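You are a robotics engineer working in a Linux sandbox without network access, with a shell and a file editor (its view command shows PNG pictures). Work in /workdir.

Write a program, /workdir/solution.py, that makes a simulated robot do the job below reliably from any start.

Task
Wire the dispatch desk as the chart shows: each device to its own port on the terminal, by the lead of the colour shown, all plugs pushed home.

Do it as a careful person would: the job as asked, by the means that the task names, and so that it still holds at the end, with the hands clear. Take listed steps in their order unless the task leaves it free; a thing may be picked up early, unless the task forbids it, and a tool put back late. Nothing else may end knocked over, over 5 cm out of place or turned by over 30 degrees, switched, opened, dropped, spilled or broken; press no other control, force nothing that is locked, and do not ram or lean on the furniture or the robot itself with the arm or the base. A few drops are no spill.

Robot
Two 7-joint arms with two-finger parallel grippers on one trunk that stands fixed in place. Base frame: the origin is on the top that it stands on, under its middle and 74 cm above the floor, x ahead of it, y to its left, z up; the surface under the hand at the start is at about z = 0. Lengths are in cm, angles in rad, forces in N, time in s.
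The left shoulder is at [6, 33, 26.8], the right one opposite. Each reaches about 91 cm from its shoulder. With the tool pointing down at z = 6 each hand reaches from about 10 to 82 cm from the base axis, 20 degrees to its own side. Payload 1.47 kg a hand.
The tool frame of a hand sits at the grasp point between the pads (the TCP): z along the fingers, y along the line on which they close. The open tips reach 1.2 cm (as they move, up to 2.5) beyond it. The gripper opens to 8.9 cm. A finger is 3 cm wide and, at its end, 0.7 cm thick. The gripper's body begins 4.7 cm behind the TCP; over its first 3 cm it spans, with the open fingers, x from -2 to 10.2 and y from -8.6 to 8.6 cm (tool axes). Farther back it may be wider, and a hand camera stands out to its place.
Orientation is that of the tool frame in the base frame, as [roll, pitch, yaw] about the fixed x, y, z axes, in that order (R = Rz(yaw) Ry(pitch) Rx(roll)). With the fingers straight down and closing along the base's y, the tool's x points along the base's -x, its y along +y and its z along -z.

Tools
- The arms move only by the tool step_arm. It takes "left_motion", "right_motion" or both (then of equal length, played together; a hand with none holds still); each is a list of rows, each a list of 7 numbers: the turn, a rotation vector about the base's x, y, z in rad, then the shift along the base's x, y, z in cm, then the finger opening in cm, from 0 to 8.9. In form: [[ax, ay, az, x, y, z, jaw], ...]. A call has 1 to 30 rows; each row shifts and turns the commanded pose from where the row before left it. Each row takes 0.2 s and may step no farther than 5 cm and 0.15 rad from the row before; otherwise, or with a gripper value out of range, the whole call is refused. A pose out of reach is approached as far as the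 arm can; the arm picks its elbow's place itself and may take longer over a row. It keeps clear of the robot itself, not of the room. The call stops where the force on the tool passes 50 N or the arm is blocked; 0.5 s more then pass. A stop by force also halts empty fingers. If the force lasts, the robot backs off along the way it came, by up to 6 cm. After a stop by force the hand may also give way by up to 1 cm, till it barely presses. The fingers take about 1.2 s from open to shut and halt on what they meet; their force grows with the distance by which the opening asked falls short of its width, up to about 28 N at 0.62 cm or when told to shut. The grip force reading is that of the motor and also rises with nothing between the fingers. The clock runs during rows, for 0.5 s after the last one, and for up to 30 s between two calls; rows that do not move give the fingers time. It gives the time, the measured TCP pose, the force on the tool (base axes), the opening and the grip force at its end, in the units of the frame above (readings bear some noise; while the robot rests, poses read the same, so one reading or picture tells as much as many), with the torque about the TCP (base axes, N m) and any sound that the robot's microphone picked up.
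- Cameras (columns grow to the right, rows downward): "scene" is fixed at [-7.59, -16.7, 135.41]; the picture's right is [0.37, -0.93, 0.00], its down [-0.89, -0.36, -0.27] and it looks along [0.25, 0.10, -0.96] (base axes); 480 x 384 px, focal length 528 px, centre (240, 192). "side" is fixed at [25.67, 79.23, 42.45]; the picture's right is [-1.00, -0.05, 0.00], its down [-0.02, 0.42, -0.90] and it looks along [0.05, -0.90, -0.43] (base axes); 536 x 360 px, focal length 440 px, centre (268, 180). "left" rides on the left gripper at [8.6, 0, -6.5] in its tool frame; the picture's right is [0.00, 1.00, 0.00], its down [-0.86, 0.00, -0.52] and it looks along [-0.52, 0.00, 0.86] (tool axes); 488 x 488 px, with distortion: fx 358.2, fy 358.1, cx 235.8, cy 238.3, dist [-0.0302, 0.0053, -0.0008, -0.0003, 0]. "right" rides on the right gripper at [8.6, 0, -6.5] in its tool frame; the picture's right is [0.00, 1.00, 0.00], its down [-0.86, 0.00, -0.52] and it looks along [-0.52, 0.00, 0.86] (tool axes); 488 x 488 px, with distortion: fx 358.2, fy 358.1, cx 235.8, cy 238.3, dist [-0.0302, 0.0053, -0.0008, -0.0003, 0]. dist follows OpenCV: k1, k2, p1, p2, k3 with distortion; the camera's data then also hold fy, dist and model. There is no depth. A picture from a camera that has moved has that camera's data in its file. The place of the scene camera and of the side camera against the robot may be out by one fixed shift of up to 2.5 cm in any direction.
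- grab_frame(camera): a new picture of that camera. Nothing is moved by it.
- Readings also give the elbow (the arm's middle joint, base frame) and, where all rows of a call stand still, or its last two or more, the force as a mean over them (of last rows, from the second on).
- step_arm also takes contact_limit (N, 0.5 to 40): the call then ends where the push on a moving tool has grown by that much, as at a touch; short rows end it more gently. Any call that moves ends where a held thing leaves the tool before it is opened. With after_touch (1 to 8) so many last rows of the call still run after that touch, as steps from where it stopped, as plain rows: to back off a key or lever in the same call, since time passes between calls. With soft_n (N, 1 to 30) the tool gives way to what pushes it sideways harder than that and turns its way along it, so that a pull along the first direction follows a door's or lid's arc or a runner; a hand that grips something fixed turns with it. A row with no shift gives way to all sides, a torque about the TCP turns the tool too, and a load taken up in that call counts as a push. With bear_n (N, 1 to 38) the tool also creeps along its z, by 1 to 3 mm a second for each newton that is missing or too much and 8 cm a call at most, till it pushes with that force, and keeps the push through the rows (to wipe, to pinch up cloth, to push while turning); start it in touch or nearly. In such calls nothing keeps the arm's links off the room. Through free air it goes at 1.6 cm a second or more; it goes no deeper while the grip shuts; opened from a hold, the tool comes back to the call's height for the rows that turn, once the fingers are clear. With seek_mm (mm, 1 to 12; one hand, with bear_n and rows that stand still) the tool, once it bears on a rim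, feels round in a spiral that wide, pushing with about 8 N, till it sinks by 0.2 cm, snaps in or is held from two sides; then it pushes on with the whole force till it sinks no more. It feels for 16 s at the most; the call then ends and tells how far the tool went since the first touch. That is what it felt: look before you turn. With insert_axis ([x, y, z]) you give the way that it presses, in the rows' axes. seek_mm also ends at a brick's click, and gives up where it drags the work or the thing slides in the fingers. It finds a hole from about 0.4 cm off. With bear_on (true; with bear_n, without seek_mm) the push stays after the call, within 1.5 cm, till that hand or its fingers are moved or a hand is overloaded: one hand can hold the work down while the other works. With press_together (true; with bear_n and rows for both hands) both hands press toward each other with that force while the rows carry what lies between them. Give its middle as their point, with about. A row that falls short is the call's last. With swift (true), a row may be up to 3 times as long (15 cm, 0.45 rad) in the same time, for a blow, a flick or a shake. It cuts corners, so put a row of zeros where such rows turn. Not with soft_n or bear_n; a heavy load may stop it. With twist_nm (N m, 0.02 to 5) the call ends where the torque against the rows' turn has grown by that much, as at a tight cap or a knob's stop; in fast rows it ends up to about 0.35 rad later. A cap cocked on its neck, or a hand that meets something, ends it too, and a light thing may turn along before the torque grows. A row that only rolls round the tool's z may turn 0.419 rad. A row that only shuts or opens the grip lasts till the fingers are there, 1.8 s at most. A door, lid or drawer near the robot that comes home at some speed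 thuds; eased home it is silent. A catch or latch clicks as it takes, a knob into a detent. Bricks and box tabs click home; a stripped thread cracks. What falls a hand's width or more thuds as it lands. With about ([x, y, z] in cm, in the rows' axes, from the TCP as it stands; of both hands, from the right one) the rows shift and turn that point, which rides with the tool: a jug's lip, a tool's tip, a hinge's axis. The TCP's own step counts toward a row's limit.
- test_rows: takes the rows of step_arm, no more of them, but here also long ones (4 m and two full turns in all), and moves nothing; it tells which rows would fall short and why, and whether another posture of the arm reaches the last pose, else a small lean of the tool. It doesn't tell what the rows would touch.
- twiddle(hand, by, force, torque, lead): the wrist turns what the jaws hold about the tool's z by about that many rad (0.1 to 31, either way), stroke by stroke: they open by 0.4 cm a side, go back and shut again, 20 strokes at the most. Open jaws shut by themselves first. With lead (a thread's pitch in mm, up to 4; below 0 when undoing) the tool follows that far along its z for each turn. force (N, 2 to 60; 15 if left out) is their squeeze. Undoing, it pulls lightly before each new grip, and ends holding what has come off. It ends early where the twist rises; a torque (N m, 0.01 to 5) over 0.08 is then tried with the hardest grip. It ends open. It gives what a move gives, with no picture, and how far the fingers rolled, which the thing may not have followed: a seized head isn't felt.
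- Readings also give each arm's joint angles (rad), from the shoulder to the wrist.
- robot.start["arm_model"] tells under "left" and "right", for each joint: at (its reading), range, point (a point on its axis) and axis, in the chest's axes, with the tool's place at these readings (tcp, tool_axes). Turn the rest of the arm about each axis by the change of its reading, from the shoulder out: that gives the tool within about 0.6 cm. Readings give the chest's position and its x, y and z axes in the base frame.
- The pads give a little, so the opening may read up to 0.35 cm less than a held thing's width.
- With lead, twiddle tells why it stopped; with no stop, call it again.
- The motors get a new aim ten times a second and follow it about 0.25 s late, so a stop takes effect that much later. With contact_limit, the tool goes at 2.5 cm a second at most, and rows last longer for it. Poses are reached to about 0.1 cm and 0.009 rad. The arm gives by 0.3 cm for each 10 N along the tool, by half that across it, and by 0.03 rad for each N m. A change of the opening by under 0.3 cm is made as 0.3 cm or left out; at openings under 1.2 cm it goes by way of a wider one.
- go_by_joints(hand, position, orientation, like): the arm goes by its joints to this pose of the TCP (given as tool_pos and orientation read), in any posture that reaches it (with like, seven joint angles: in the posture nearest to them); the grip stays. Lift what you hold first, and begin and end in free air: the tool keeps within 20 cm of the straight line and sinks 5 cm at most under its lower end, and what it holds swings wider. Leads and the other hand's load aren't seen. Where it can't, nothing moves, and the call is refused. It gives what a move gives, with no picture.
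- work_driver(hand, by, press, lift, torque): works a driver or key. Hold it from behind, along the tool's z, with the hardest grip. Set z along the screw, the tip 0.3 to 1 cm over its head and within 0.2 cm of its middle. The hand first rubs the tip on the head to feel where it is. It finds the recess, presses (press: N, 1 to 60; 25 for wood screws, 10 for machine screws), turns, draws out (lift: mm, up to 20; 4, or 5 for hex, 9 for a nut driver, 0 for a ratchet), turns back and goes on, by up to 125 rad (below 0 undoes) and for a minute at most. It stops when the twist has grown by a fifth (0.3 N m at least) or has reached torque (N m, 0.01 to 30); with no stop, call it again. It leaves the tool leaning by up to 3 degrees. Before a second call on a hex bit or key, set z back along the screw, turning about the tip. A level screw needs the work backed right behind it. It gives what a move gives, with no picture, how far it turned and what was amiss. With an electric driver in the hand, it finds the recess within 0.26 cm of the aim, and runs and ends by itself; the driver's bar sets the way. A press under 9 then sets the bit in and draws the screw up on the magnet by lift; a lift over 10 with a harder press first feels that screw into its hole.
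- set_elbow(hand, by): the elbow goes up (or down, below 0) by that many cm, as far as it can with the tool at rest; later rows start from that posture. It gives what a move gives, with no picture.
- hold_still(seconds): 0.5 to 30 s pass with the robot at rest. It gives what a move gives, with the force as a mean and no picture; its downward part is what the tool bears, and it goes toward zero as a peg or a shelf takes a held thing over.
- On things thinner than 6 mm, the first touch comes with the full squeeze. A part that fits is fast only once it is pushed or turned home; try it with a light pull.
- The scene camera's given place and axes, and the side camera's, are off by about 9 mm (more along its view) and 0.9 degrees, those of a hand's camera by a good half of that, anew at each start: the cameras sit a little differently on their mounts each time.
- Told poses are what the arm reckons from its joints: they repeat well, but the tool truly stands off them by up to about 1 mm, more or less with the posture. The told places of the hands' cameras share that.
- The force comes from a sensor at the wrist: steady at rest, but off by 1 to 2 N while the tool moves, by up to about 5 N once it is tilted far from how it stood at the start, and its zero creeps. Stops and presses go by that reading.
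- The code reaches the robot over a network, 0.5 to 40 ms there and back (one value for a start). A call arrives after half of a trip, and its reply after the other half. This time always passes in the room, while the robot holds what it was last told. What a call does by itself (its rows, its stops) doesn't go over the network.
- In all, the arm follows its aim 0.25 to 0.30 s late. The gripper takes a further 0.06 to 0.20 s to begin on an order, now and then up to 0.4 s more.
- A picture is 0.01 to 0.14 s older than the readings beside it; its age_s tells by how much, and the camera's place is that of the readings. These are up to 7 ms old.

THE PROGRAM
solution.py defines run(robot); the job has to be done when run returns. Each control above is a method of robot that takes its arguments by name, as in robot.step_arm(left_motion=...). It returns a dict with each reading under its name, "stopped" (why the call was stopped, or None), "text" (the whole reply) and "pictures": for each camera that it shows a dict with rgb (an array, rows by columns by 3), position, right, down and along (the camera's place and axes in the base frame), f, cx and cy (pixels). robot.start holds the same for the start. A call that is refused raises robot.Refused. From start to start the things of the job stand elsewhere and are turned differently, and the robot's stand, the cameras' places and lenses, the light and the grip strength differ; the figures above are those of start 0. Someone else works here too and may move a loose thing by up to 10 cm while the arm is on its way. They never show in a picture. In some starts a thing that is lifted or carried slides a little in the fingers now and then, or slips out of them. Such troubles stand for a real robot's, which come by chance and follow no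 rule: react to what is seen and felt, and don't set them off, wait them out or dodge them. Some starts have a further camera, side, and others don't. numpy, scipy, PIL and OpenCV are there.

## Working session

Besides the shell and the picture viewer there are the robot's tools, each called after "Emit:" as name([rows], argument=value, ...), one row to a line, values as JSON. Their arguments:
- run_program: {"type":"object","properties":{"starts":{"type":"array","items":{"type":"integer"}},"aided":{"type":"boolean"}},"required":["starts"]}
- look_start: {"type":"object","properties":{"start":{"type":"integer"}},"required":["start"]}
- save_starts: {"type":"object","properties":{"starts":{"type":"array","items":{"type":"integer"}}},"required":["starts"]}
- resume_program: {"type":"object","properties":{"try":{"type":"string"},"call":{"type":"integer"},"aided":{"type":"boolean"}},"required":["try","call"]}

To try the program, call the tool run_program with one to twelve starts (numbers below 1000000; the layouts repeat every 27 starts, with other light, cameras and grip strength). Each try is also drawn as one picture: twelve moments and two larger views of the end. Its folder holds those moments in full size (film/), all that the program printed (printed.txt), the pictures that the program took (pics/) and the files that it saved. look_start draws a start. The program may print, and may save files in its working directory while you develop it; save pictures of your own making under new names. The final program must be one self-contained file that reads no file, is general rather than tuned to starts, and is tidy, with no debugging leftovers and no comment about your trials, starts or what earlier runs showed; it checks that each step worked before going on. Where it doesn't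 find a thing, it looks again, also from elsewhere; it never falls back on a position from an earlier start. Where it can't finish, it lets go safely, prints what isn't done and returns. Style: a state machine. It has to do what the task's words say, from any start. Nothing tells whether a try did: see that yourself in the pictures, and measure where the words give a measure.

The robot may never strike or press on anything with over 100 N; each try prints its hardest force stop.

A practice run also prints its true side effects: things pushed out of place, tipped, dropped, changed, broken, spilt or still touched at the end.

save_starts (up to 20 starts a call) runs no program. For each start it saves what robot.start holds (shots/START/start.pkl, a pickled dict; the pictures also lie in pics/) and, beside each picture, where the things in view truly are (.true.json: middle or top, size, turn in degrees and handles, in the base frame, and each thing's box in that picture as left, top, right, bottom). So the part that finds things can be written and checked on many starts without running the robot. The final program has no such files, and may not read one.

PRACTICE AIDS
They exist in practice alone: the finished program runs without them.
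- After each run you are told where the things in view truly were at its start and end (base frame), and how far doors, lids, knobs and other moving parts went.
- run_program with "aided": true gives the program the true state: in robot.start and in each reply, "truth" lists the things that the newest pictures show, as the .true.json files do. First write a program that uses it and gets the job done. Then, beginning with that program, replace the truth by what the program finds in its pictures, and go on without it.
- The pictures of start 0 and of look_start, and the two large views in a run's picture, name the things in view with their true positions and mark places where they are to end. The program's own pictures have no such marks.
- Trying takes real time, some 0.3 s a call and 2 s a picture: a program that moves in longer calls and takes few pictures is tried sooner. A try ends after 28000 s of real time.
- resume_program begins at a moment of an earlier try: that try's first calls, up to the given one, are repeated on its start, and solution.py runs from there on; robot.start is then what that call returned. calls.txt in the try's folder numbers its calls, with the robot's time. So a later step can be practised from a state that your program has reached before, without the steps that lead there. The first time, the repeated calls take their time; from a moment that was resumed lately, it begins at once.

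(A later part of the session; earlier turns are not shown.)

```bash
cd /workdir && cat src/a_head.py src/b_view.py src/c_rig.py
```

```text
"""Wire the dispatch desk as its chart shows.

Lengths are in cm, angles in rad unless a name says degrees, forces in N. The base frame has x
ahead, y to the left and z up; the desk top is z = 0. A plug's heading is the direction in which
its nose points; the sockets face the robot, so a plug goes in at heading 0.
"""
from dataclasses import dataclass, field
from enum import Enum
from functools import cached_property
from itertools import product

import cv2
import numpy as np
from scipy import ndimage, sparse
from scipy.optimize import least_squares
from scipy.sparse.csgraph import dijkstra
from scipy.spatial import cKDTree
from scipy.spatial.transform import Rotation

HANDS = ("left", "right")
SIDE = {"left": 1, "right": -1}
OTHER = {"left": "right", "right": "left"}
COLOURS = ("red", "yellow", "green", "blue", "white")
UP = np.array([0.0, 0.0, 1.0])

# The parts, as built.
BODY_HALF = np.array([1.5, 0.83, 0.8])    # plug body: along its axis, across, up
BODY_ROUNDING = 0.2
BOOT_END = 2.5                            # from the body's middle back to where the cable begins
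CABLE_RADIUS = 0.2
SOCKET_SIZE = {"slot": (1.35, 0.6), "round": (0.7, 0.7), "jack": (1.32, 0.92)}
NOSE_LENGTH = {"slot": 0.9, "round": 1.0, "jack": 1.3}
PORT_PITCH = 3.6
NODES = 13                                # points by which a lead is modelled
SAG_LENGTH = 9.0                          # a cable that leaves a socket sinks to the desk over about this

# The robot's feet on the desk: middle and radius.
BASE = {"left": np.array([6.0, 33.0]), "right": np.array([6.0, -33.0])}
FEET = ((BASE["left"], 6.4), (BASE["right"], 6.4), (np.zeros(2), 5.0))

# The hand.
CAMERA_PLACE = np.array([8.6, 0.0, -6.5])
CAMERA_AXES = np.array([[0.0, 1.0, 0.0], [-0.85624, 0.0, -0.51658], [-0.51658, 0.0, 0.85624]])
FINGER_HALF_WIDTH = 1.6
JAW_WIDE = 8.9


def unit(heading):
    return np.array([np.cos(heading), np.sin(heading), 0.0])


def ramp(value, low, high):
    """0 at low, 1 at high, straight between and level beyond."""
    return np.clip((value - low) / (high - low), 0, 1)


def flat_unit(heading):
    return np.stack([np.cos(heading), np.sin(heading)], -1)


def wrap(angle):
    return (angle + np.pi) % (2 * np.pi) - np.pi


def spin(axis, angle):
    return Rotation.from_euler(axis, angle).as_matrix()


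def tool_axes(heading, lean=0.0, roll=0.0):
    """Tool pointing down with its camera behind it; lean swings the fingers toward the heading."""
    return spin("z", heading) @ spin("x", roll) @ spin("y", -lean) @ np.diag([-1.0, 1.0, -1.0])


def tip_reach(opening):
    """How far the finger tips stand beyond the TCP; the fingers swing on links 5.5 cm long."""
    return np.sqrt(5.5 ** 2 - (opening / 2 - 0.9) ** 2) - 3.13


def sample(image, uv, order=1):
    return ndimage.map_coordinates(image, [uv[..., 1], uv[..., 0]], order=order, mode="nearest")


# ------------------------------------------------------------------------------------ cameras

class View:
    """A picture of a hand camera. seat is the camera's told place on the tool, mount how it truly sits."""

    def __init__(self, picture, seat, mount, opening):
        self.rgb = np.asarray(picture["rgb"])
        self.opening = opening
        self.focal = np.array([picture["f"], picture.get("fy", picture["f"])], float)
        self.centre = np.array([picture["cx"], picture["cy"]], float)
        self.dist = np.array(picture.get("dist", np.zeros(5)), float)
        told = np.array([picture["right"], picture["down"], picture["along"]], float)
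        self.tool_axes = Rotation.from_matrix(told.T @ CAMERA_AXES).as_matrix()
        self.tool_place = np.array(picture["position"], float) - self.tool_axes @ seat
        self.set_mount(mount)

    def set_mount(self, mount):
        """mount: shift and rotation vector of the camera against its nominal pose, in its own axes."""
        self.place = self.from_tool(CAMERA_PLACE + mount[:3] @ CAMERA_AXES)
        self.axes = Rotation.from_rotvec(mount[3:6]).as_matrix().T @ CAMERA_AXES @ self.tool_axes.T

    def from_tool(self, points):
        return self.tool_place + points @ self.tool_axes.T

    def project(self, points):
        local = (points - self.place) @ self.axes.T
        depth = np.maximum(local[..., 2], 1e-3)
        x, y = np.clip(local[..., 0] / depth, -1.5, 1.5), np.clip(local[..., 1] / depth, -1.5, 1.5)
        k1, k2, p1, p2, k3 = self.dist
        r2 = x * x + y * y
        gain = 1 + r2 * (k1 + r2 * (k2 + r2 * k3))
        bent = np.stack([x * gain + 2 * p1 * x * y + p2 * (r2 + 2 * x * x),
                         y * gain + 2 * p2 * x * y + p1 * (r2 + 2 * y * y)], -1)
        return bent * self.focal + self.centre

    def rays(self, uv):
        matrix = np.array([[self.focal[0], 0, self.centre[0]], [0, self.focal[1], self.centre[1]], [0, 0, 1]])
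        flat = cv2.undistortPoints(np.asarray(uv, float).reshape(-1, 1, 2), matrix, self.dist)[:, 0]
        return (np.c_[flat, np.ones(len(flat))] @ self.axes).reshape(np.shape(uv)[:-1] + (3,))

    def onto_plane(self, uv, axis, level):
        rays = self.rays(uv)
        return self.place + rays * ((level - self.place[axis]) / rays[..., axis])[..., None]

    def warp(self, image, points):
        uv = self.project(points).astype(np.float32)
        return cv2.remap(image, uv[..., 0], uv[..., 1], cv2.INTER_LINEAR)

    def clear_of_fingers(self, margin=0.15):
        """Mask of the pixels that the hand's own fingers don't cover."""
        mask = np.ones(self.rgb.shape[:2], np.uint8)
        blocks = (((-1.6, 1.6), (0.0, 0.72), (-4.0, 0.0)), ((-0.8, 0.8), (0.7, 1.45), (-4.0, -0.8)),
                  ((-1.7, 1.7), (0.4, 2.1), (-5.2, -3.5)), ((-1.7, 1.7), (1.0, 4.5), (-7.5, -5.0)))
        for sign in (1, -1):
            for spans in blocks:
                grown = [(low - margin, high + margin) for low, high in spans]
                corners = np.stack(np.meshgrid(*grown), -1).reshape(-1, 3)
                corners = (corners + [0, self.opening / 2, tip_reach(self.opening)]) * [1, sign, 1]
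                outline = cv2.convexHull(self.project(self.from_tool(corners)).astype(np.int32))
                cv2.fillConvexPoly(mask, outline, 0)
        mask[:2], mask[-2:], mask[:, :2], mask[:, -2:] = 0, 0, 0, 0
        return mask


def edge_offsets(strength, spots):
    """Where each row of strength peaks, to a fraction of the spacing of spots, and how high."""
    rows = np.arange(len(strength))
    best = np.clip(strength.argmax(1), 1, len(spots) - 2)
    before, peak, after = (strength[rows, best + k] for k in (-1, 0, 1))
    shift = np.clip(0.5 * (before - after) / np.minimum(before - 2 * peak + after, -1e-9), -1, 1)
    inner = (peak >= before) & (peak >= after)
    return spots[best] + shift * (spots[1] - spots[0]), peak * inner


# Outline edges of one finger, from the middle of its pad's tip: ends and outward direction.
FINGER_EDGES = (((1.498, 0.30, 0.018), (1.498, 0.58, 0.018), (0, 0, 1)),
                ((-1.1, 0.0, 0.026), (1.0, 0.0, 0.026), (0, -1, 1)),
                ((-1.469, 0.007, -3.2), (-1.469, 0.007, -0.35), (0, -1, 0)),
                ((1.588, 0.689, -1.1), (1.588, 0.689, -0.35), (0, 1, 0)))


def finger_outline(view, opening):
    """Points on the fingers' outline in the picture, with their outward normals."""
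    points, along, outward = [], [], []
    for sign in (1, -1):
        mirror = np.array([1, sign, 1])
        for start, end, normal in FINGER_EDGES:
            count = max(6, int(np.linalg.norm(np.subtract(end, start)) / 0.15))
            points.append((np.linspace(start, end, count) + [0, opening / 2, tip_reach(opening)]) * mirror)
            along.append(np.tile(np.subtract(end, start) * mirror, (count, 1)))
            outward.append(np.tile(normal * mirror, (count, 1)))
    points, along, outward = np.vstack(points), np.vstack(along), np.vstack(outward)
    uv = view.project(view.from_tool(points))
    tangent = view.project(view.from_tool(points + 0.01 * along)) - uv
    normals = np.c_[-tangent[:, 1], tangent[:, 0]] / np.linalg.norm(tangent, axis=1, keepdims=True)
    normals *= np.sign(np.sum(normals * (view.project(view.from_tool(points + 0.01 * outward)) - uv), 1))[:, None]
    return points, uv, normals


def calibrate_mount(views):
    """Find how a hand's camera sits on its mount from the outline of the hand's black fingers."""
    greys = [view.rgb.astype(np.float32).mean(2) for view in views]
    steps = np.arange(-1.8, 1.81, 0.12)
    shifts = np.stack(np.meshgrid(steps, steps, steps), -1).reshape(-1, 3)
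    score = np.zeros(len(shifts))
    for view, grey in zip(views, greys):
        view.set_mount(np.zeros(6))
        points, _, normals = finger_outline(view, view.opening)
        shade = np.log(cv2.GaussianBlur(grey, (0, 0), 2.0) + 10)
        uv = view.project(view.from_tool(points[::3])[None] - (shifts @ view.axes)[:, None])
        contrast = sample(shade, uv + 4 * normals[::3], 0) - sample(shade, uv - 4 * normals[::3], 0)
        score += np.clip(contrast, -0.3, 0.6).mean(1)
    guess = np.r_[shifts[score.argmax()], np.zeros(3 + len(views))]
    smooth = [cv2.GaussianBlur(grey, (0, 0), 0.8) for grey in greys]

    def outlines(params):
        for view, slack in zip(views, params[6:]):
            view.set_mount(params[:6])
            yield finger_outline(view, view.opening + slack)[1:]

    for reach in (7, 4, 2.5):
        spots = np.arange(-reach, reach + 0.01, 0.5)
        seen = []
        for grey, (uv, normals) in zip(smooth, outlines(guess)):
            profile = sample(grey, uv[:, None] + spots[:, None] * normals[:, None], 3)
            offsets, peaks = edge_offsets(np.gradient(profile, axis=1), spots)
            good = (peaks > 3) & (uv.min(1) > reach) & (uv.max(1) < len(grey) - reach)
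            seen.append((uv + offsets[:, None] * normals, normals, good))

        def misfit(params):
            gaps = np.concatenate([np.sum((uv - found) * normals, 1)[good]
                                   for (uv, _), (found, normals, good) in zip(outlines(params), seen)])
            robust = np.sign(gaps) * np.sqrt(np.log1p((gaps / (0.12 * reach)) ** 2))
            return np.r_[robust / 2, params[:3] / 0.6, params[3:6] / 0.005, params[6:] / 0.03]

        fit = least_squares(misfit, guess, x_scale=np.r_[[0.1] * 3, [0.005] * 3, [0.03] * len(views)])
        guess = fit.x
    for view in views:
        view.set_mount(guess[:6])
    total = sum(len(good) for _, _, good in seen)
    return guess[:6], np.sum(np.abs(fit.fun[:-len(guess)]) < 0.5) / total



# --------------------------------------------------------------------------------------- arms

TRAVEL_HEIGHT = 25.0


def pose(place, heading, lean=0.0, roll=0.0):
    """A pose of a tool as one vector: x, y, z, heading, lean, roll."""
    return np.r_[place, heading, lean, roll]


def moved(start, x=0.0, y=0.0, z=0.0):
    return start + [x, y, z, 0, 0, 0]


def raised(start):
    return moved(start, z=max(0.0, TRAVEL_HEIGHT - start[2]))


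class Rig:
    """The two arms: keeps track of what they were told, moves them and takes their pictures."""

    def __init__(self, robot):
        self.robot = robot
        self.reading = robot.start
        self.aim = {hand: np.zeros(6) for hand in HANDS}
        self.aim = {hand: self.measured(hand) for hand in HANDS}
        self.jaw = {hand: min(self.opening(hand), JAW_WIDE) for hand in HANDS}
        self.mount = {hand: np.zeros(6) for hand in HANDS}
        self.seat = {hand: (robot.start["pictures"][hand]["position"] - self.aim[hand][:3]) @ self.axes(hand)
                     for hand in HANDS}
        self.heard = ""

    def axes(self, hand):
        return Rotation.from_euler("xyz", self.reading[hand + "_orientation"]).as_matrix()

    def measured(self, hand):
        heading, roll, dip = Rotation.from_matrix(self.axes(hand) @ tool_axes(0.0).T).as_euler("ZXY")
        near = self.aim[hand][3]
        return pose(self.reading[hand + "_tool_pos"], near + wrap(heading - near), -dip, roll)

    def opening(self, hand):
        return self.reading[hand + "_gripper_width"]

    def force(self, hand):
        return np.array(self.reading[hand + "_ft_force"], float)

    def look(self, hand):
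        picture = self.robot.grab_frame(camera=hand)["pictures"][hand]
        return View(picture, self.seat[hand], self.mount[hand], self.opening(hand))

    def steps(self, hand, path, stride, turn):
        """The poses along a path from the hand's aim, at most stride and turn apart."""
        poses = [self.aim[hand]]
        for goal in path:
            gap = goal - poses[-1]
            count = max(np.linalg.norm(gap[:3]) / stride, np.abs(gap[3:]).sum() / turn, 1)
            poses.extend(np.linspace(poses[-1], goal, int(np.ceil(count)) + 1)[1:])
        return poses

    def rows(self, hand, poses):
        rows = []
        for before, after in zip(poses, poses[1:]):
            turn = Rotation.from_matrix(tool_axes(*after[3:]) @ tool_axes(*before[3:]).T).as_rotvec()
            rows.append([*turn.tolist(), *(after - before)[:3].tolist(), float(self.jaw[hand])])
        return rows

    def arc(self, hand, goal):
        """A path to the goal that keeps its distance from the arm's own foot."""
        ends = np.array([self.aim[hand], goal])
        offsets = ends[:, :2] - BASE[hand]
        bearings, radii = np.arctan2(offsets[:, 1], offsets[:, 0]), np.linalg.norm(offsets, axis=1)
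        path = np.linspace(*ends, 8)
        path[:, :2] = BASE[hand] + np.linspace(*radii, 8)[:, None] * flat_unit(np.linspace(*bearings, 8))
        return path[1:]

    def travel(self, hand, goal):
        """Rise, then go to the goal at travelling height or more, with the elbow up. False if it fails."""
        if self.aim[hand][2] < TRAVEL_HEIGHT - 1:
            self.move({hand: [raised(self.aim[hand])]})
        goal = raised(goal)
        bearing = np.arctan2(*(goal[:2] - BASE[hand])[::-1])
        twist = np.clip(SIDE[hand] * (goal[3] - bearing) - np.pi, -2.9, 2.9)
        try:
            self.reading = self.robot.go_by_joints(
                hand=hand, position=goal[:3].tolist(), like=[-SIDE[hand] * bearing, -0.2, 0.0, 2.3, 0.0, 1.0, twist],
                orientation=Rotation.from_matrix(tool_axes(*goal[3:])).as_euler("xyz").tolist())
        except self.robot.Refused:
            path = self.arc(hand, goal)
            return self.reaches(hand, path) and not self.move({hand: path})
        self.heard += self.reading["text"]
        self.aim[hand] = goal
        self.settle(hand, self.reading["stopped"])
        return not self.reading["stopped"]

    def go(self, hand, goal, jaw):
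        """Travel to a goal and come down on it from above, with the fingers at an opening. False if it fails."""
        if not self.travel(hand, goal):
            return False
        self.jaw[hand] = jaw
        return not self.move({hand: [goal] * 2})

    def park(self, hand):
        goal = pose([22.0, SIDE[hand] * 52.0, 38.0], SIDE[hand] * np.radians(70))
        if np.abs(goal - self.aim[hand]).max() > 0.5:
            self.travel(hand, goal)

    def settle(self, hand, stopped):
        """Take the measured pose for the aim where the two have parted."""
        gap = np.abs(self.measured(hand) - self.aim[hand])
        if stopped or (np.linalg.norm(self.force(hand)) < 5 and (gap[:3].max() > 0.22 or gap[3:].max() > 0.02)):
            self.aim[hand] = self.measured(hand)

    def reaches(self, hand, path):
        """Whether the arm can follow the whole path from where it stands."""
        poses = next(poses for stride in (5, 8, 12, 20, 400)
                     if len(poses := self.steps(hand, path, stride, stride / 20)) <= 31)
        rows = self.rows(hand, poses)
        try:
            return "short" not in self.robot.test_rows(**{hand + "_motion": rows})["text"]
        except self.robot.Refused:
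            return False

    def move(self, paths, stride=4.5, **options):
        """Play a path of poses for one hand or both; returns why it was stopped, or None."""
        poses = {hand: self.steps(hand, path, stride, 0.13) for hand, path in paths.items()}
        length = max(len(steps) for steps in poses.values())
        for steps in poses.values():
            steps.extend([steps[-1]] * (length - len(steps)))
        for first in range(0, length - 1, 30):
            parts = {hand: steps[first:first + 31] for hand, steps in poses.items()}
            motions = {hand + "_motion": self.rows(hand, part) for hand, part in parts.items()}
            self.reading = self.robot.step_arm(**motions, **options)
            self.heard += self.reading["text"]
            stopped = self.reading["stopped"]
            if "out of reach" in self.reading["text"] or "would meet" in self.reading["text"]:
                stopped = stopped or "out of reach"
            for hand, part in parts.items():
                self.aim[hand] = part[-1]
                self.settle(hand, stopped or "bear_n" in options)
            if stopped:
                return stopped
        return None

    def wait(self, hand, rows, **options):
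        return self.move({hand: [self.aim[hand]] * rows}, **options)

    def set_jaw(self, hand, opening):
        self.jaw[hand] = opening
        return self.wait(hand, 1)
```

```bash
cd /workdir && cat src/h_job.py
```

```text
# ------------------------------------------------------------------------------ state machine

HOVER = 7.0              # height above a grip from which it is checked by eye
PLAN_LIMIT = 70
HARD_PUSH = 38.0
EDGE_WIDTH = 1.635       # a gripped plug that reads less lies on its narrow side


class State(Enum):
    SURVEY = "survey"        # find the sockets
    CHART = "chart"          # read which colour goes where
    LOOK = "look"            # find the leads
    PLAN = "plan"            # choose the next grip and carry, and go above it
    APPROACH = "approach"    # check the grip from close by
    GRIP = "grip"
    CARRY = "carry"
    PUT_DOWN = "put_down"
    TURN = "turn"            # roll over a plug that lies the wrong way up for its socket
    AIM = "aim"              # see how the plug sits in the fingers and line it up
    INSERT = "insert"
    RELEASE = "release"
    CHECK = "check"          # look at plugs that should be home
    PRESS = "press"          # take a new grip on a plug that is partly in and push it home
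    FINISH = "finish"        # clear the hands and tell what is done


def survey_pose(x, y):
    """A pose for looking at the devices' fronts; far out to the side it turns to keep the wrist at ease."""
    return pose([x, y, 15.0], np.sign(y) * np.radians(0.85) * max(0.0, abs(y) - BASE["left"][1]), np.radians(15))


def look_pose(hand, x, y, lean):
    """A pose for looking down at the desk, turned so that the arm stays out of the picture."""
    bearing = np.arctan2(y - BASE[hand][1], x - BASE[hand][0])
    return pose([x, y, 27.0], SIDE[hand] * max(0.0, SIDE[hand] * bearing + np.radians(15)), np.radians(lean))


class Job:
    def __init__(self, robot):
        self.rig = Rig(robot)
        self.rounds = dict.fromkeys(State, 0)
        self.fronts = []         # views of the devices' fronts
        self.row = None
        self.leads = []
        self.move = None
        self.taken = None        # the pose in which the fingers were shut
        self.held = None         # the gripped plug, in the tool's frame
        self.setbacks = []
        self.doubtful = []       # filled sockets that wait for a check
        self.pressing = None

    def run(self):
        state = State.SURVEY
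        while state:
            state = getattr(self, state.value)()

    def again(self, state, limit):
        """Count one more round of a state; False once the limit is used up."""
        self.rounds[state] += 1
        return self.rounds[state] < limit

    def setback(self, weight, at_grip=False):
        """Remember that the present move failed, so that others are preferred."""
        self.setbacks.append(Setback(self.move, weight, at_grip))

    def hands_in_turn(self):
        """The hands, first the one that stands nearer to the other's side."""
        return sorted(HANDS, key=lambda hand: SIDE[hand] * self.rig.aim[hand][1])

    # -- finding things

    def survey(self):
        rig, attempt = self.rig, self.rounds[State.SURVEY]
        rig.jaw = dict.fromkeys(HANDS, 6.5)
        views = {hand: [] for hand in HANDS}
        for y in np.linspace(54, 6, 5) + (0, 5, -4)[attempt]:
            goals = {hand: survey_pose(33.0 - attempt, y - 30 + 30 * SIDE[hand]) for hand in HANDS}
            for hand in HANDS:
                if not views[hand]:
                    rig.travel(hand, goals[hand])
            rig.move({hand: [goal] for hand, goal in goals.items()})
            for hand in HANDS:
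                views[hand].append(rig.look(hand))
        for hand in HANDS:
            mount, quality = calibrate_mount(views[hand])
            if quality > 0.5:
                rig.mount[hand] = mount
                self.fronts += views[hand]
        self.row = Row(locate_sockets(self.fronts)) if self.fronts else None
        if self.row and split_row(self.row.sockets):
            return State.CHART
        return State.SURVEY if self.again(State.SURVEY, 3) else State.FINISH

    def chart(self):
        rig, (ports, devices) = self.rig, split_row(self.row.sockets)
        stands = ((0, 0, 30, 37), (4, 3, 30, 42), (2, -4, 33, 33), (7, 0, 27, 47))
        back, aside, height, lean = stands[self.rounds[State.CHART]]
        y = ports[len(ports) // 2].place[1] + aside
        hand = "left" if y > -5 else "right"
        rig.park(OTHER[hand])
        rig.go(hand, pose([self.row.face_x - back, y, height], 0.0, np.radians(lean)), JAW_WIDE)
        chart = read_chart(rig.look(hand), self.row.face_x)
        if chart and assign_colours(ports, devices, chart):
            return State.LOOK
        return State.CHART if self.again(State.CHART, len(stands)) else State.FINISH

    def look(self):
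        rig, stands = self.rig, ((14, 0, -20), (16, 6, -27), (11, -6, -14))
        back, aside, lean = stands[self.rounds[State.LOOK]]
        views = []
        for out in (13, 30, 47):
            goals = {hand: look_pose(hand, self.row.face_x - back, self.row.middle + aside + SIDE[hand] * out, lean)
                     for hand in HANDS}
            for hand in [] if views else self.hands_in_turn():
                rig.travel(hand, goals[hand])
            rig.jaw = dict.fromkeys(HANDS, JAW_WIDE)
            rig.move({hand: [goal] for hand, goal in goals.items()})
            views += [rig.look(hand) for hand in HANDS]
        desk = DeskMap(views, self.row)
        found = [desk.find_lead(colour, self.row.of(colour)) for colour in COLOURS]
        self.leads = [lead for lead in found if lead]
        missing = [colour for colour, lead in zip(COLOURS, found)
                   if not lead and not all(socket.filled for socket in self.row.of(colour))]
        if missing and self.again(State.LOOK, len(stands)):
            return State.LOOK
        self.rounds[State.LOOK] = 0
        return State.PLAN

    def plan(self):
        moves = Planner(self.row, self.leads, self.setbacks).moves()
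        if not moves or not self.again(State.PLAN, PLAN_LIMIT):
            return State.FINISH
        rig, best = self.rig, moves[0]
        rig.park(OTHER[best.hand])
        arrived = rig.travel(best.hand, best.grip)
        for self.move in moves if arrived else []:
            if (self.move.cost < best.cost + 1 and self.move.hand == best.hand and np.allclose(self.move.grip, best.grip)
                    and rig.reaches(best.hand, [best.grip, *self.move.carry, self.move.ending])):
                return State.APPROACH
        self.move = best
        self.setback(1.0, at_grip=not arrived)
        return State.PLAN

    # -- taking and carrying

    def approach(self):
        rig, move = self.rig, self.move
        rig.jaw[move.hand] = GRIP_JAW
        if rig.move({move.hand: [moved(move.grip, z=HOVER)] * 2}):
            self.setback(1.0, at_grip=True)
            return State.LOOK
        view = rig.look(move.hand)
        if move.plug:
            self.held = fit_plug([view], move.lead.colour, move.plug, (0.35, 0.35, 0.1, 0.02, 0.06, 0.08))
            shift = np.r_[(self.held.centre - move.plug.centre)[:2], wrap(self.held.heading - move.plug.heading)]
            there = self.held.quality > 0.45 and np.linalg.norm(shift[:2]) < 1.0
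        else:
            shift = cable_offset(view, move.lead.colour, move.spot)
            there = shift is not None
        if not there:
            self.setback(0.6, at_grip=True)
            return State.LOOK
        move.spot = move.spot + shift
        return State.GRIP

    def take(self, hand, grip, allowed):
        """Come down to a grip and shut the fingers, unless the hand is held up by more than is allowed."""
        rig = self.rig
        heights = [2.5, 0.6, 0.4, 0.2, 0.1, 0.0] + [-0.1, -0.2] * bool(grip[5])
        rig.move({hand: [moved(grip, z=height) for height in heights]}, stride=0.5, contact_limit=4)
        short = rig.measured(hand)[2] - grip[2]
        if short > allowed:
            return False
        # The lower finger of a rolled hand rises as it shuts, so it is set on the desk with a light push.
        settle = -0.45 * abs(np.sin(grip[5])) if short < 0.25 and grip[5] else 0.12 * (short > 0.15)
        if settle:
            rig.move({hand: [moved(rig.aim[hand], z=settle)]})
        rig.set_jaw(hand, 0.0)
        rig.wait(hand, 2)
        self.taken = rig.measured(hand)
        return True

    def grip(self):
        move = self.move
        if not (self.take(move.hand, move.grip, 0.6 if move.plug else 0.2) and self.holding()):
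            self.setback(0.8, at_grip=True)
            return State.RELEASE
        if move.plug:
            axes = tool_axes(*self.taken[3:])
            self.held = Plug((self.held.centre - self.taken[:3]) @ axes, axes.T @ self.held.axes)
        return State.CARRY

    def holding(self):
        width = self.rig.opening(self.move.hand)
        return 1.45 < width < (2.25 if self.move.style.get("roll") else 1.85) if self.move.plug else 0.12 < width < 0.6

    def carry(self):
        rig, move, hand = self.rig, self.move, self.move.hand
        stopped = (rig.move({hand: [moved(rig.aim[hand], z=0.6)]}, stride=0.3)
                   or rig.move({hand: move.carry}, stride=0.5, contact_limit=6))
        if not self.holding():
            self.setback(0.2)
            return State.RELEASE
        if stopped:
            self.setback(1.0)
            pull = rig.force(hand)
            rig.move({hand: [moved(rig.aim[hand], *(1.5 * pull / max(np.linalg.norm(pull), 3.0)))]}, stride=0.5)
            return State.PUT_DOWN
        self.rounds[State.AIM] = 0
        if move.socket:
            return State.AIM
        self.setback(0.2)
        return State.TURN if move.turn_for else State.PUT_DOWN

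    def put_down(self):
        rig, move, hand = self.rig, self.move, self.move.hand
        now = rig.aim[hand]
        if move.socket and now[0] > self.row.face_x - 10 and abs(now[3]) < 0.8:
            side = 1 if move.socket is self.row.of(move.lead.colour)[0] else -1
            rest = pose([self.row.face_x - 12, now[1] - 3 * side, self.taken[2] + LIFT], 0.8 * side, self.taken[4])
            rig.move({hand: [moved(now, x=-2.0), rest]}, stride=0.5, contact_limit=6)
        low = pose([*rig.aim[hand][:2], self.taken[2] + 0.12], rig.aim[hand][3], *self.taken[4:])
        low = next((moved(low, x=-back) for back in range(9) if hand_room(moved(low, x=-back), self.row) > 0.4), low)
        rig.move({hand: [np.r_[low[:2], rig.aim[hand][2], low[3:]], low]}, stride=0.5, contact_limit=4)
        return State.RELEASE

    def turn(self):
        rig, move, hand = self.rig, self.move, self.move.hand
        rig.move({hand: [moved(move.ending, z=LIFT - 1), move.ending]}, stride=0.5, contact_limit=6)
        rolled = abs(rig.measured(hand)[5] - move.ending[5]) < 0.1
        rig.set_jaw(hand, 1.5)
        rig.wait(hand, 2)
        away = moved(rig.aim[hand], *(-2.0 * tool_axes(*rig.aim[hand][3:])[:, 2]))
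        rig.move({hand: [away, pose(away[:3] + HOVER * UP, away[3])]}, stride=0.6)
        if rolled:
            move.turn_for.misses, move.turn_for.turns = 0, (-move.turn,)
        else:
            self.setback(1.0)
        return State.LOOK

    def release(self):
        rig, hand = self.rig, self.move.hand
        self.let_go(hand)
        if "pop" in rig.heard or all(socket.filled for socket in self.row.sockets):
            self.doubtful = [socket for socket in self.row.sockets if socket.filled]
        rig.heard = ""
        return State.CHECK if self.doubtful else State.LOOK

    def let_go(self, hand):
        self.rig.set_jaw(hand, GRIP_JAW - 0.2)
        self.rig.wait(hand, 1)
        self.rig.move({hand: [moved(self.rig.aim[hand], z=HOVER)]}, stride=1.2)

    # -- plugging in

    def plug_pose(self, gap):
        """The tool pose that holds the plug level and in line with its socket, its body gap from the device."""
        lean = np.arctan2(self.held.axes[2, 0], -self.held.axes[0, 0])
        centre = self.move.socket.place - [BODY_HALF[0] + gap, 0, 0]
        return pose(centre - tool_axes(0.0, lean) @ self.held.centre, 0.0, lean)

    def plug_gap(self):
        """How far the held plug's body stands from the device."""
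        return self.plug_pose(0.0)[0] - self.rig.measured(self.move.hand)[0]

    def push_hard(self, hand):
        """Push the gripped plug straight on, slowly, until the arm meets firm resistance."""
        rig = self.rig
        if not rig.move({hand: [moved(rig.aim[hand], x=3.55)]}, stride=0.12, contact_limit=HARD_PUSH):
            rig.move({hand: [rig.measured(hand)]})

    def aim(self):
        rig, move, hand = self.rig, self.move, self.move.hand
        stopped = rig.move({hand: [self.plug_pose(AIM_GAP)] * 2}, stride=0.5, contact_limit=6)
        if not self.holding():
            return State.RELEASE
        view = rig.look(hand)
        centre = self.held.centre * [1, 0, 1]
        guess = Plug(view.from_tool(centre), view.tool_axes @ tool_axes(0.0, self.plug_pose(0.0)[4]).T)
        seen = fit_gripped_plug(view, move.lead.colour, guess)
        self.held = Plug((seen.centre - view.tool_place) @ view.tool_axes * [1, 0, 1], view.tool_axes.T @ seen.axes)
        if stopped or seen.quality < 0.35 or not np.radians(1) < self.plug_pose(0.0)[4] < np.radians(30):
            self.setback(0.3)
            return State.PUT_DOWN
        return State.INSERT

    def insert(self):
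        rig, socket, hand = self.rig, self.move.socket, self.move.hand
        nose, heard = NOSE_LENGTH[socket.kind], len(rig.heard)
        on_edge = socket.kind != "round" and rig.opening(hand) < EDGE_WIDTH
        rig.move({hand: [self.plug_pose(AIM_GAP - 1.0), self.plug_pose(nose + 0.35)]}, stride=0.5, contact_limit=6)
        if self.plug_gap() < nose + 0.8:
            rig.wait(hand, 5, bear_n=25, seek_mm=5 + 2 * self.rounds[State.AIM], insert_axis=[1, 0, 0])
        entered = "it sank" in rig.heard[heard:] and self.holding() and self.plug_gap() < nose - 0.15
        if entered and "snap" not in rig.heard[heard:]:
            self.push_hard(hand)
        socket.snapped = "snap" in rig.heard[heard:]
        socket.filled = socket.snapped or (entered and self.plug_gap() < nose - 0.4)
        if socket.filled:
            if not socket.snapped:
                self.doubtful.append(socket)
            return State.RELEASE
        if not self.holding():
            self.setback(0.3)
            return State.RELEASE
        rig.move({hand: [moved(rig.aim[hand], x=-2.0)]}, stride=0.5)
        if not on_edge and self.again(State.AIM, 3):
            return State.AIM
        socket.misses += 2 if on_edge else socket.kind != "round"
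        self.setback(0.3)
        return State.PUT_DOWN

    def check(self):
        rig, socket = self.rig, self.doubtful.pop(0)
        hand = "left" if socket.place[1] > 0 else "right"
        rig.park(OTHER[hand])
        for back, aside, lean in ((4.0, 0.0, 0), (6.0, -2.0 * SIDE[hand], 8)):
            goal = pose([self.row.face_x - back, socket.place[1] + aside, 16.0], 0.0, np.radians(lean))
            if abs(rig.aim[hand][2] - goal[2]) > 0.5 or rig.move({hand: [goal] * 2}):
                rig.go(hand, goal, 6.5)
            seen = fit_plug([rig.look(hand)], socket.colour, seated_plug(socket), (0.35, 0.1, 0.08, 0.02, 0.05, 0.05))
            if seen.quality > 0.6:
                break
        gap = seated_plug(socket).centre[0] - seen.centre[0]
        if seen.quality < 0.35:
            socket.filled = socket.snapped = False
        elif (gap > 0.4 or not socket.snapped) and socket.presses < 3:
            self.pressing = hand, socket, max(gap, 0.0)
            return State.PRESS
        else:
            socket.snapped = gap < 0.4
        if self.doubtful:
            return State.CHECK
        return State.FINISH if all(socket.filled for socket in self.row.sockets) else State.LOOK

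    def press(self):
        rig, (hand, socket, gap) = self.rig, self.pressing
        spot = np.r_[seated_plug(socket).centre[:2] - [gap, 0], 0.0]
        goal = grip_poses(spot, GRIP_LEAN, floor=socket.place[2] - 1.3, back=(1.2, 3.3, 1.2)[socket.presses])
        socket.presses += 1
        rig.jaw[hand] = GRIP_JAW - 0.2
        rig.move({hand: [moved(goal, z=HOVER)] * 2})
        heard = len(rig.heard)
        if self.take(hand, goal, 0.3):
            self.push_hard(hand)
        self.let_go(hand)
        socket.snapped = "snap" in rig.heard[heard:]
        self.doubtful.insert(0, socket)
        return State.CHECK

    # -- ending

    def finish(self):
        for hand in self.hands_in_turn():
            self.rig.park(hand)
        if not self.row or not all(socket.colour for socket in self.row.sockets):
            print("Not done: the sockets or the chart could not be made out, so nothing is wired.")
        elif all(socket.snapped for socket in self.row.sockets):
            print("All plugs are home.")
        else:
            print("Not done: no plug is home in the sockets for", ", ".join(
                f"{socket.colour} at y = {socket.place[1]:.0f}" for socket in self.row.sockets if not socket.snapped))


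def run(robot):
    Job(robot).run()
```

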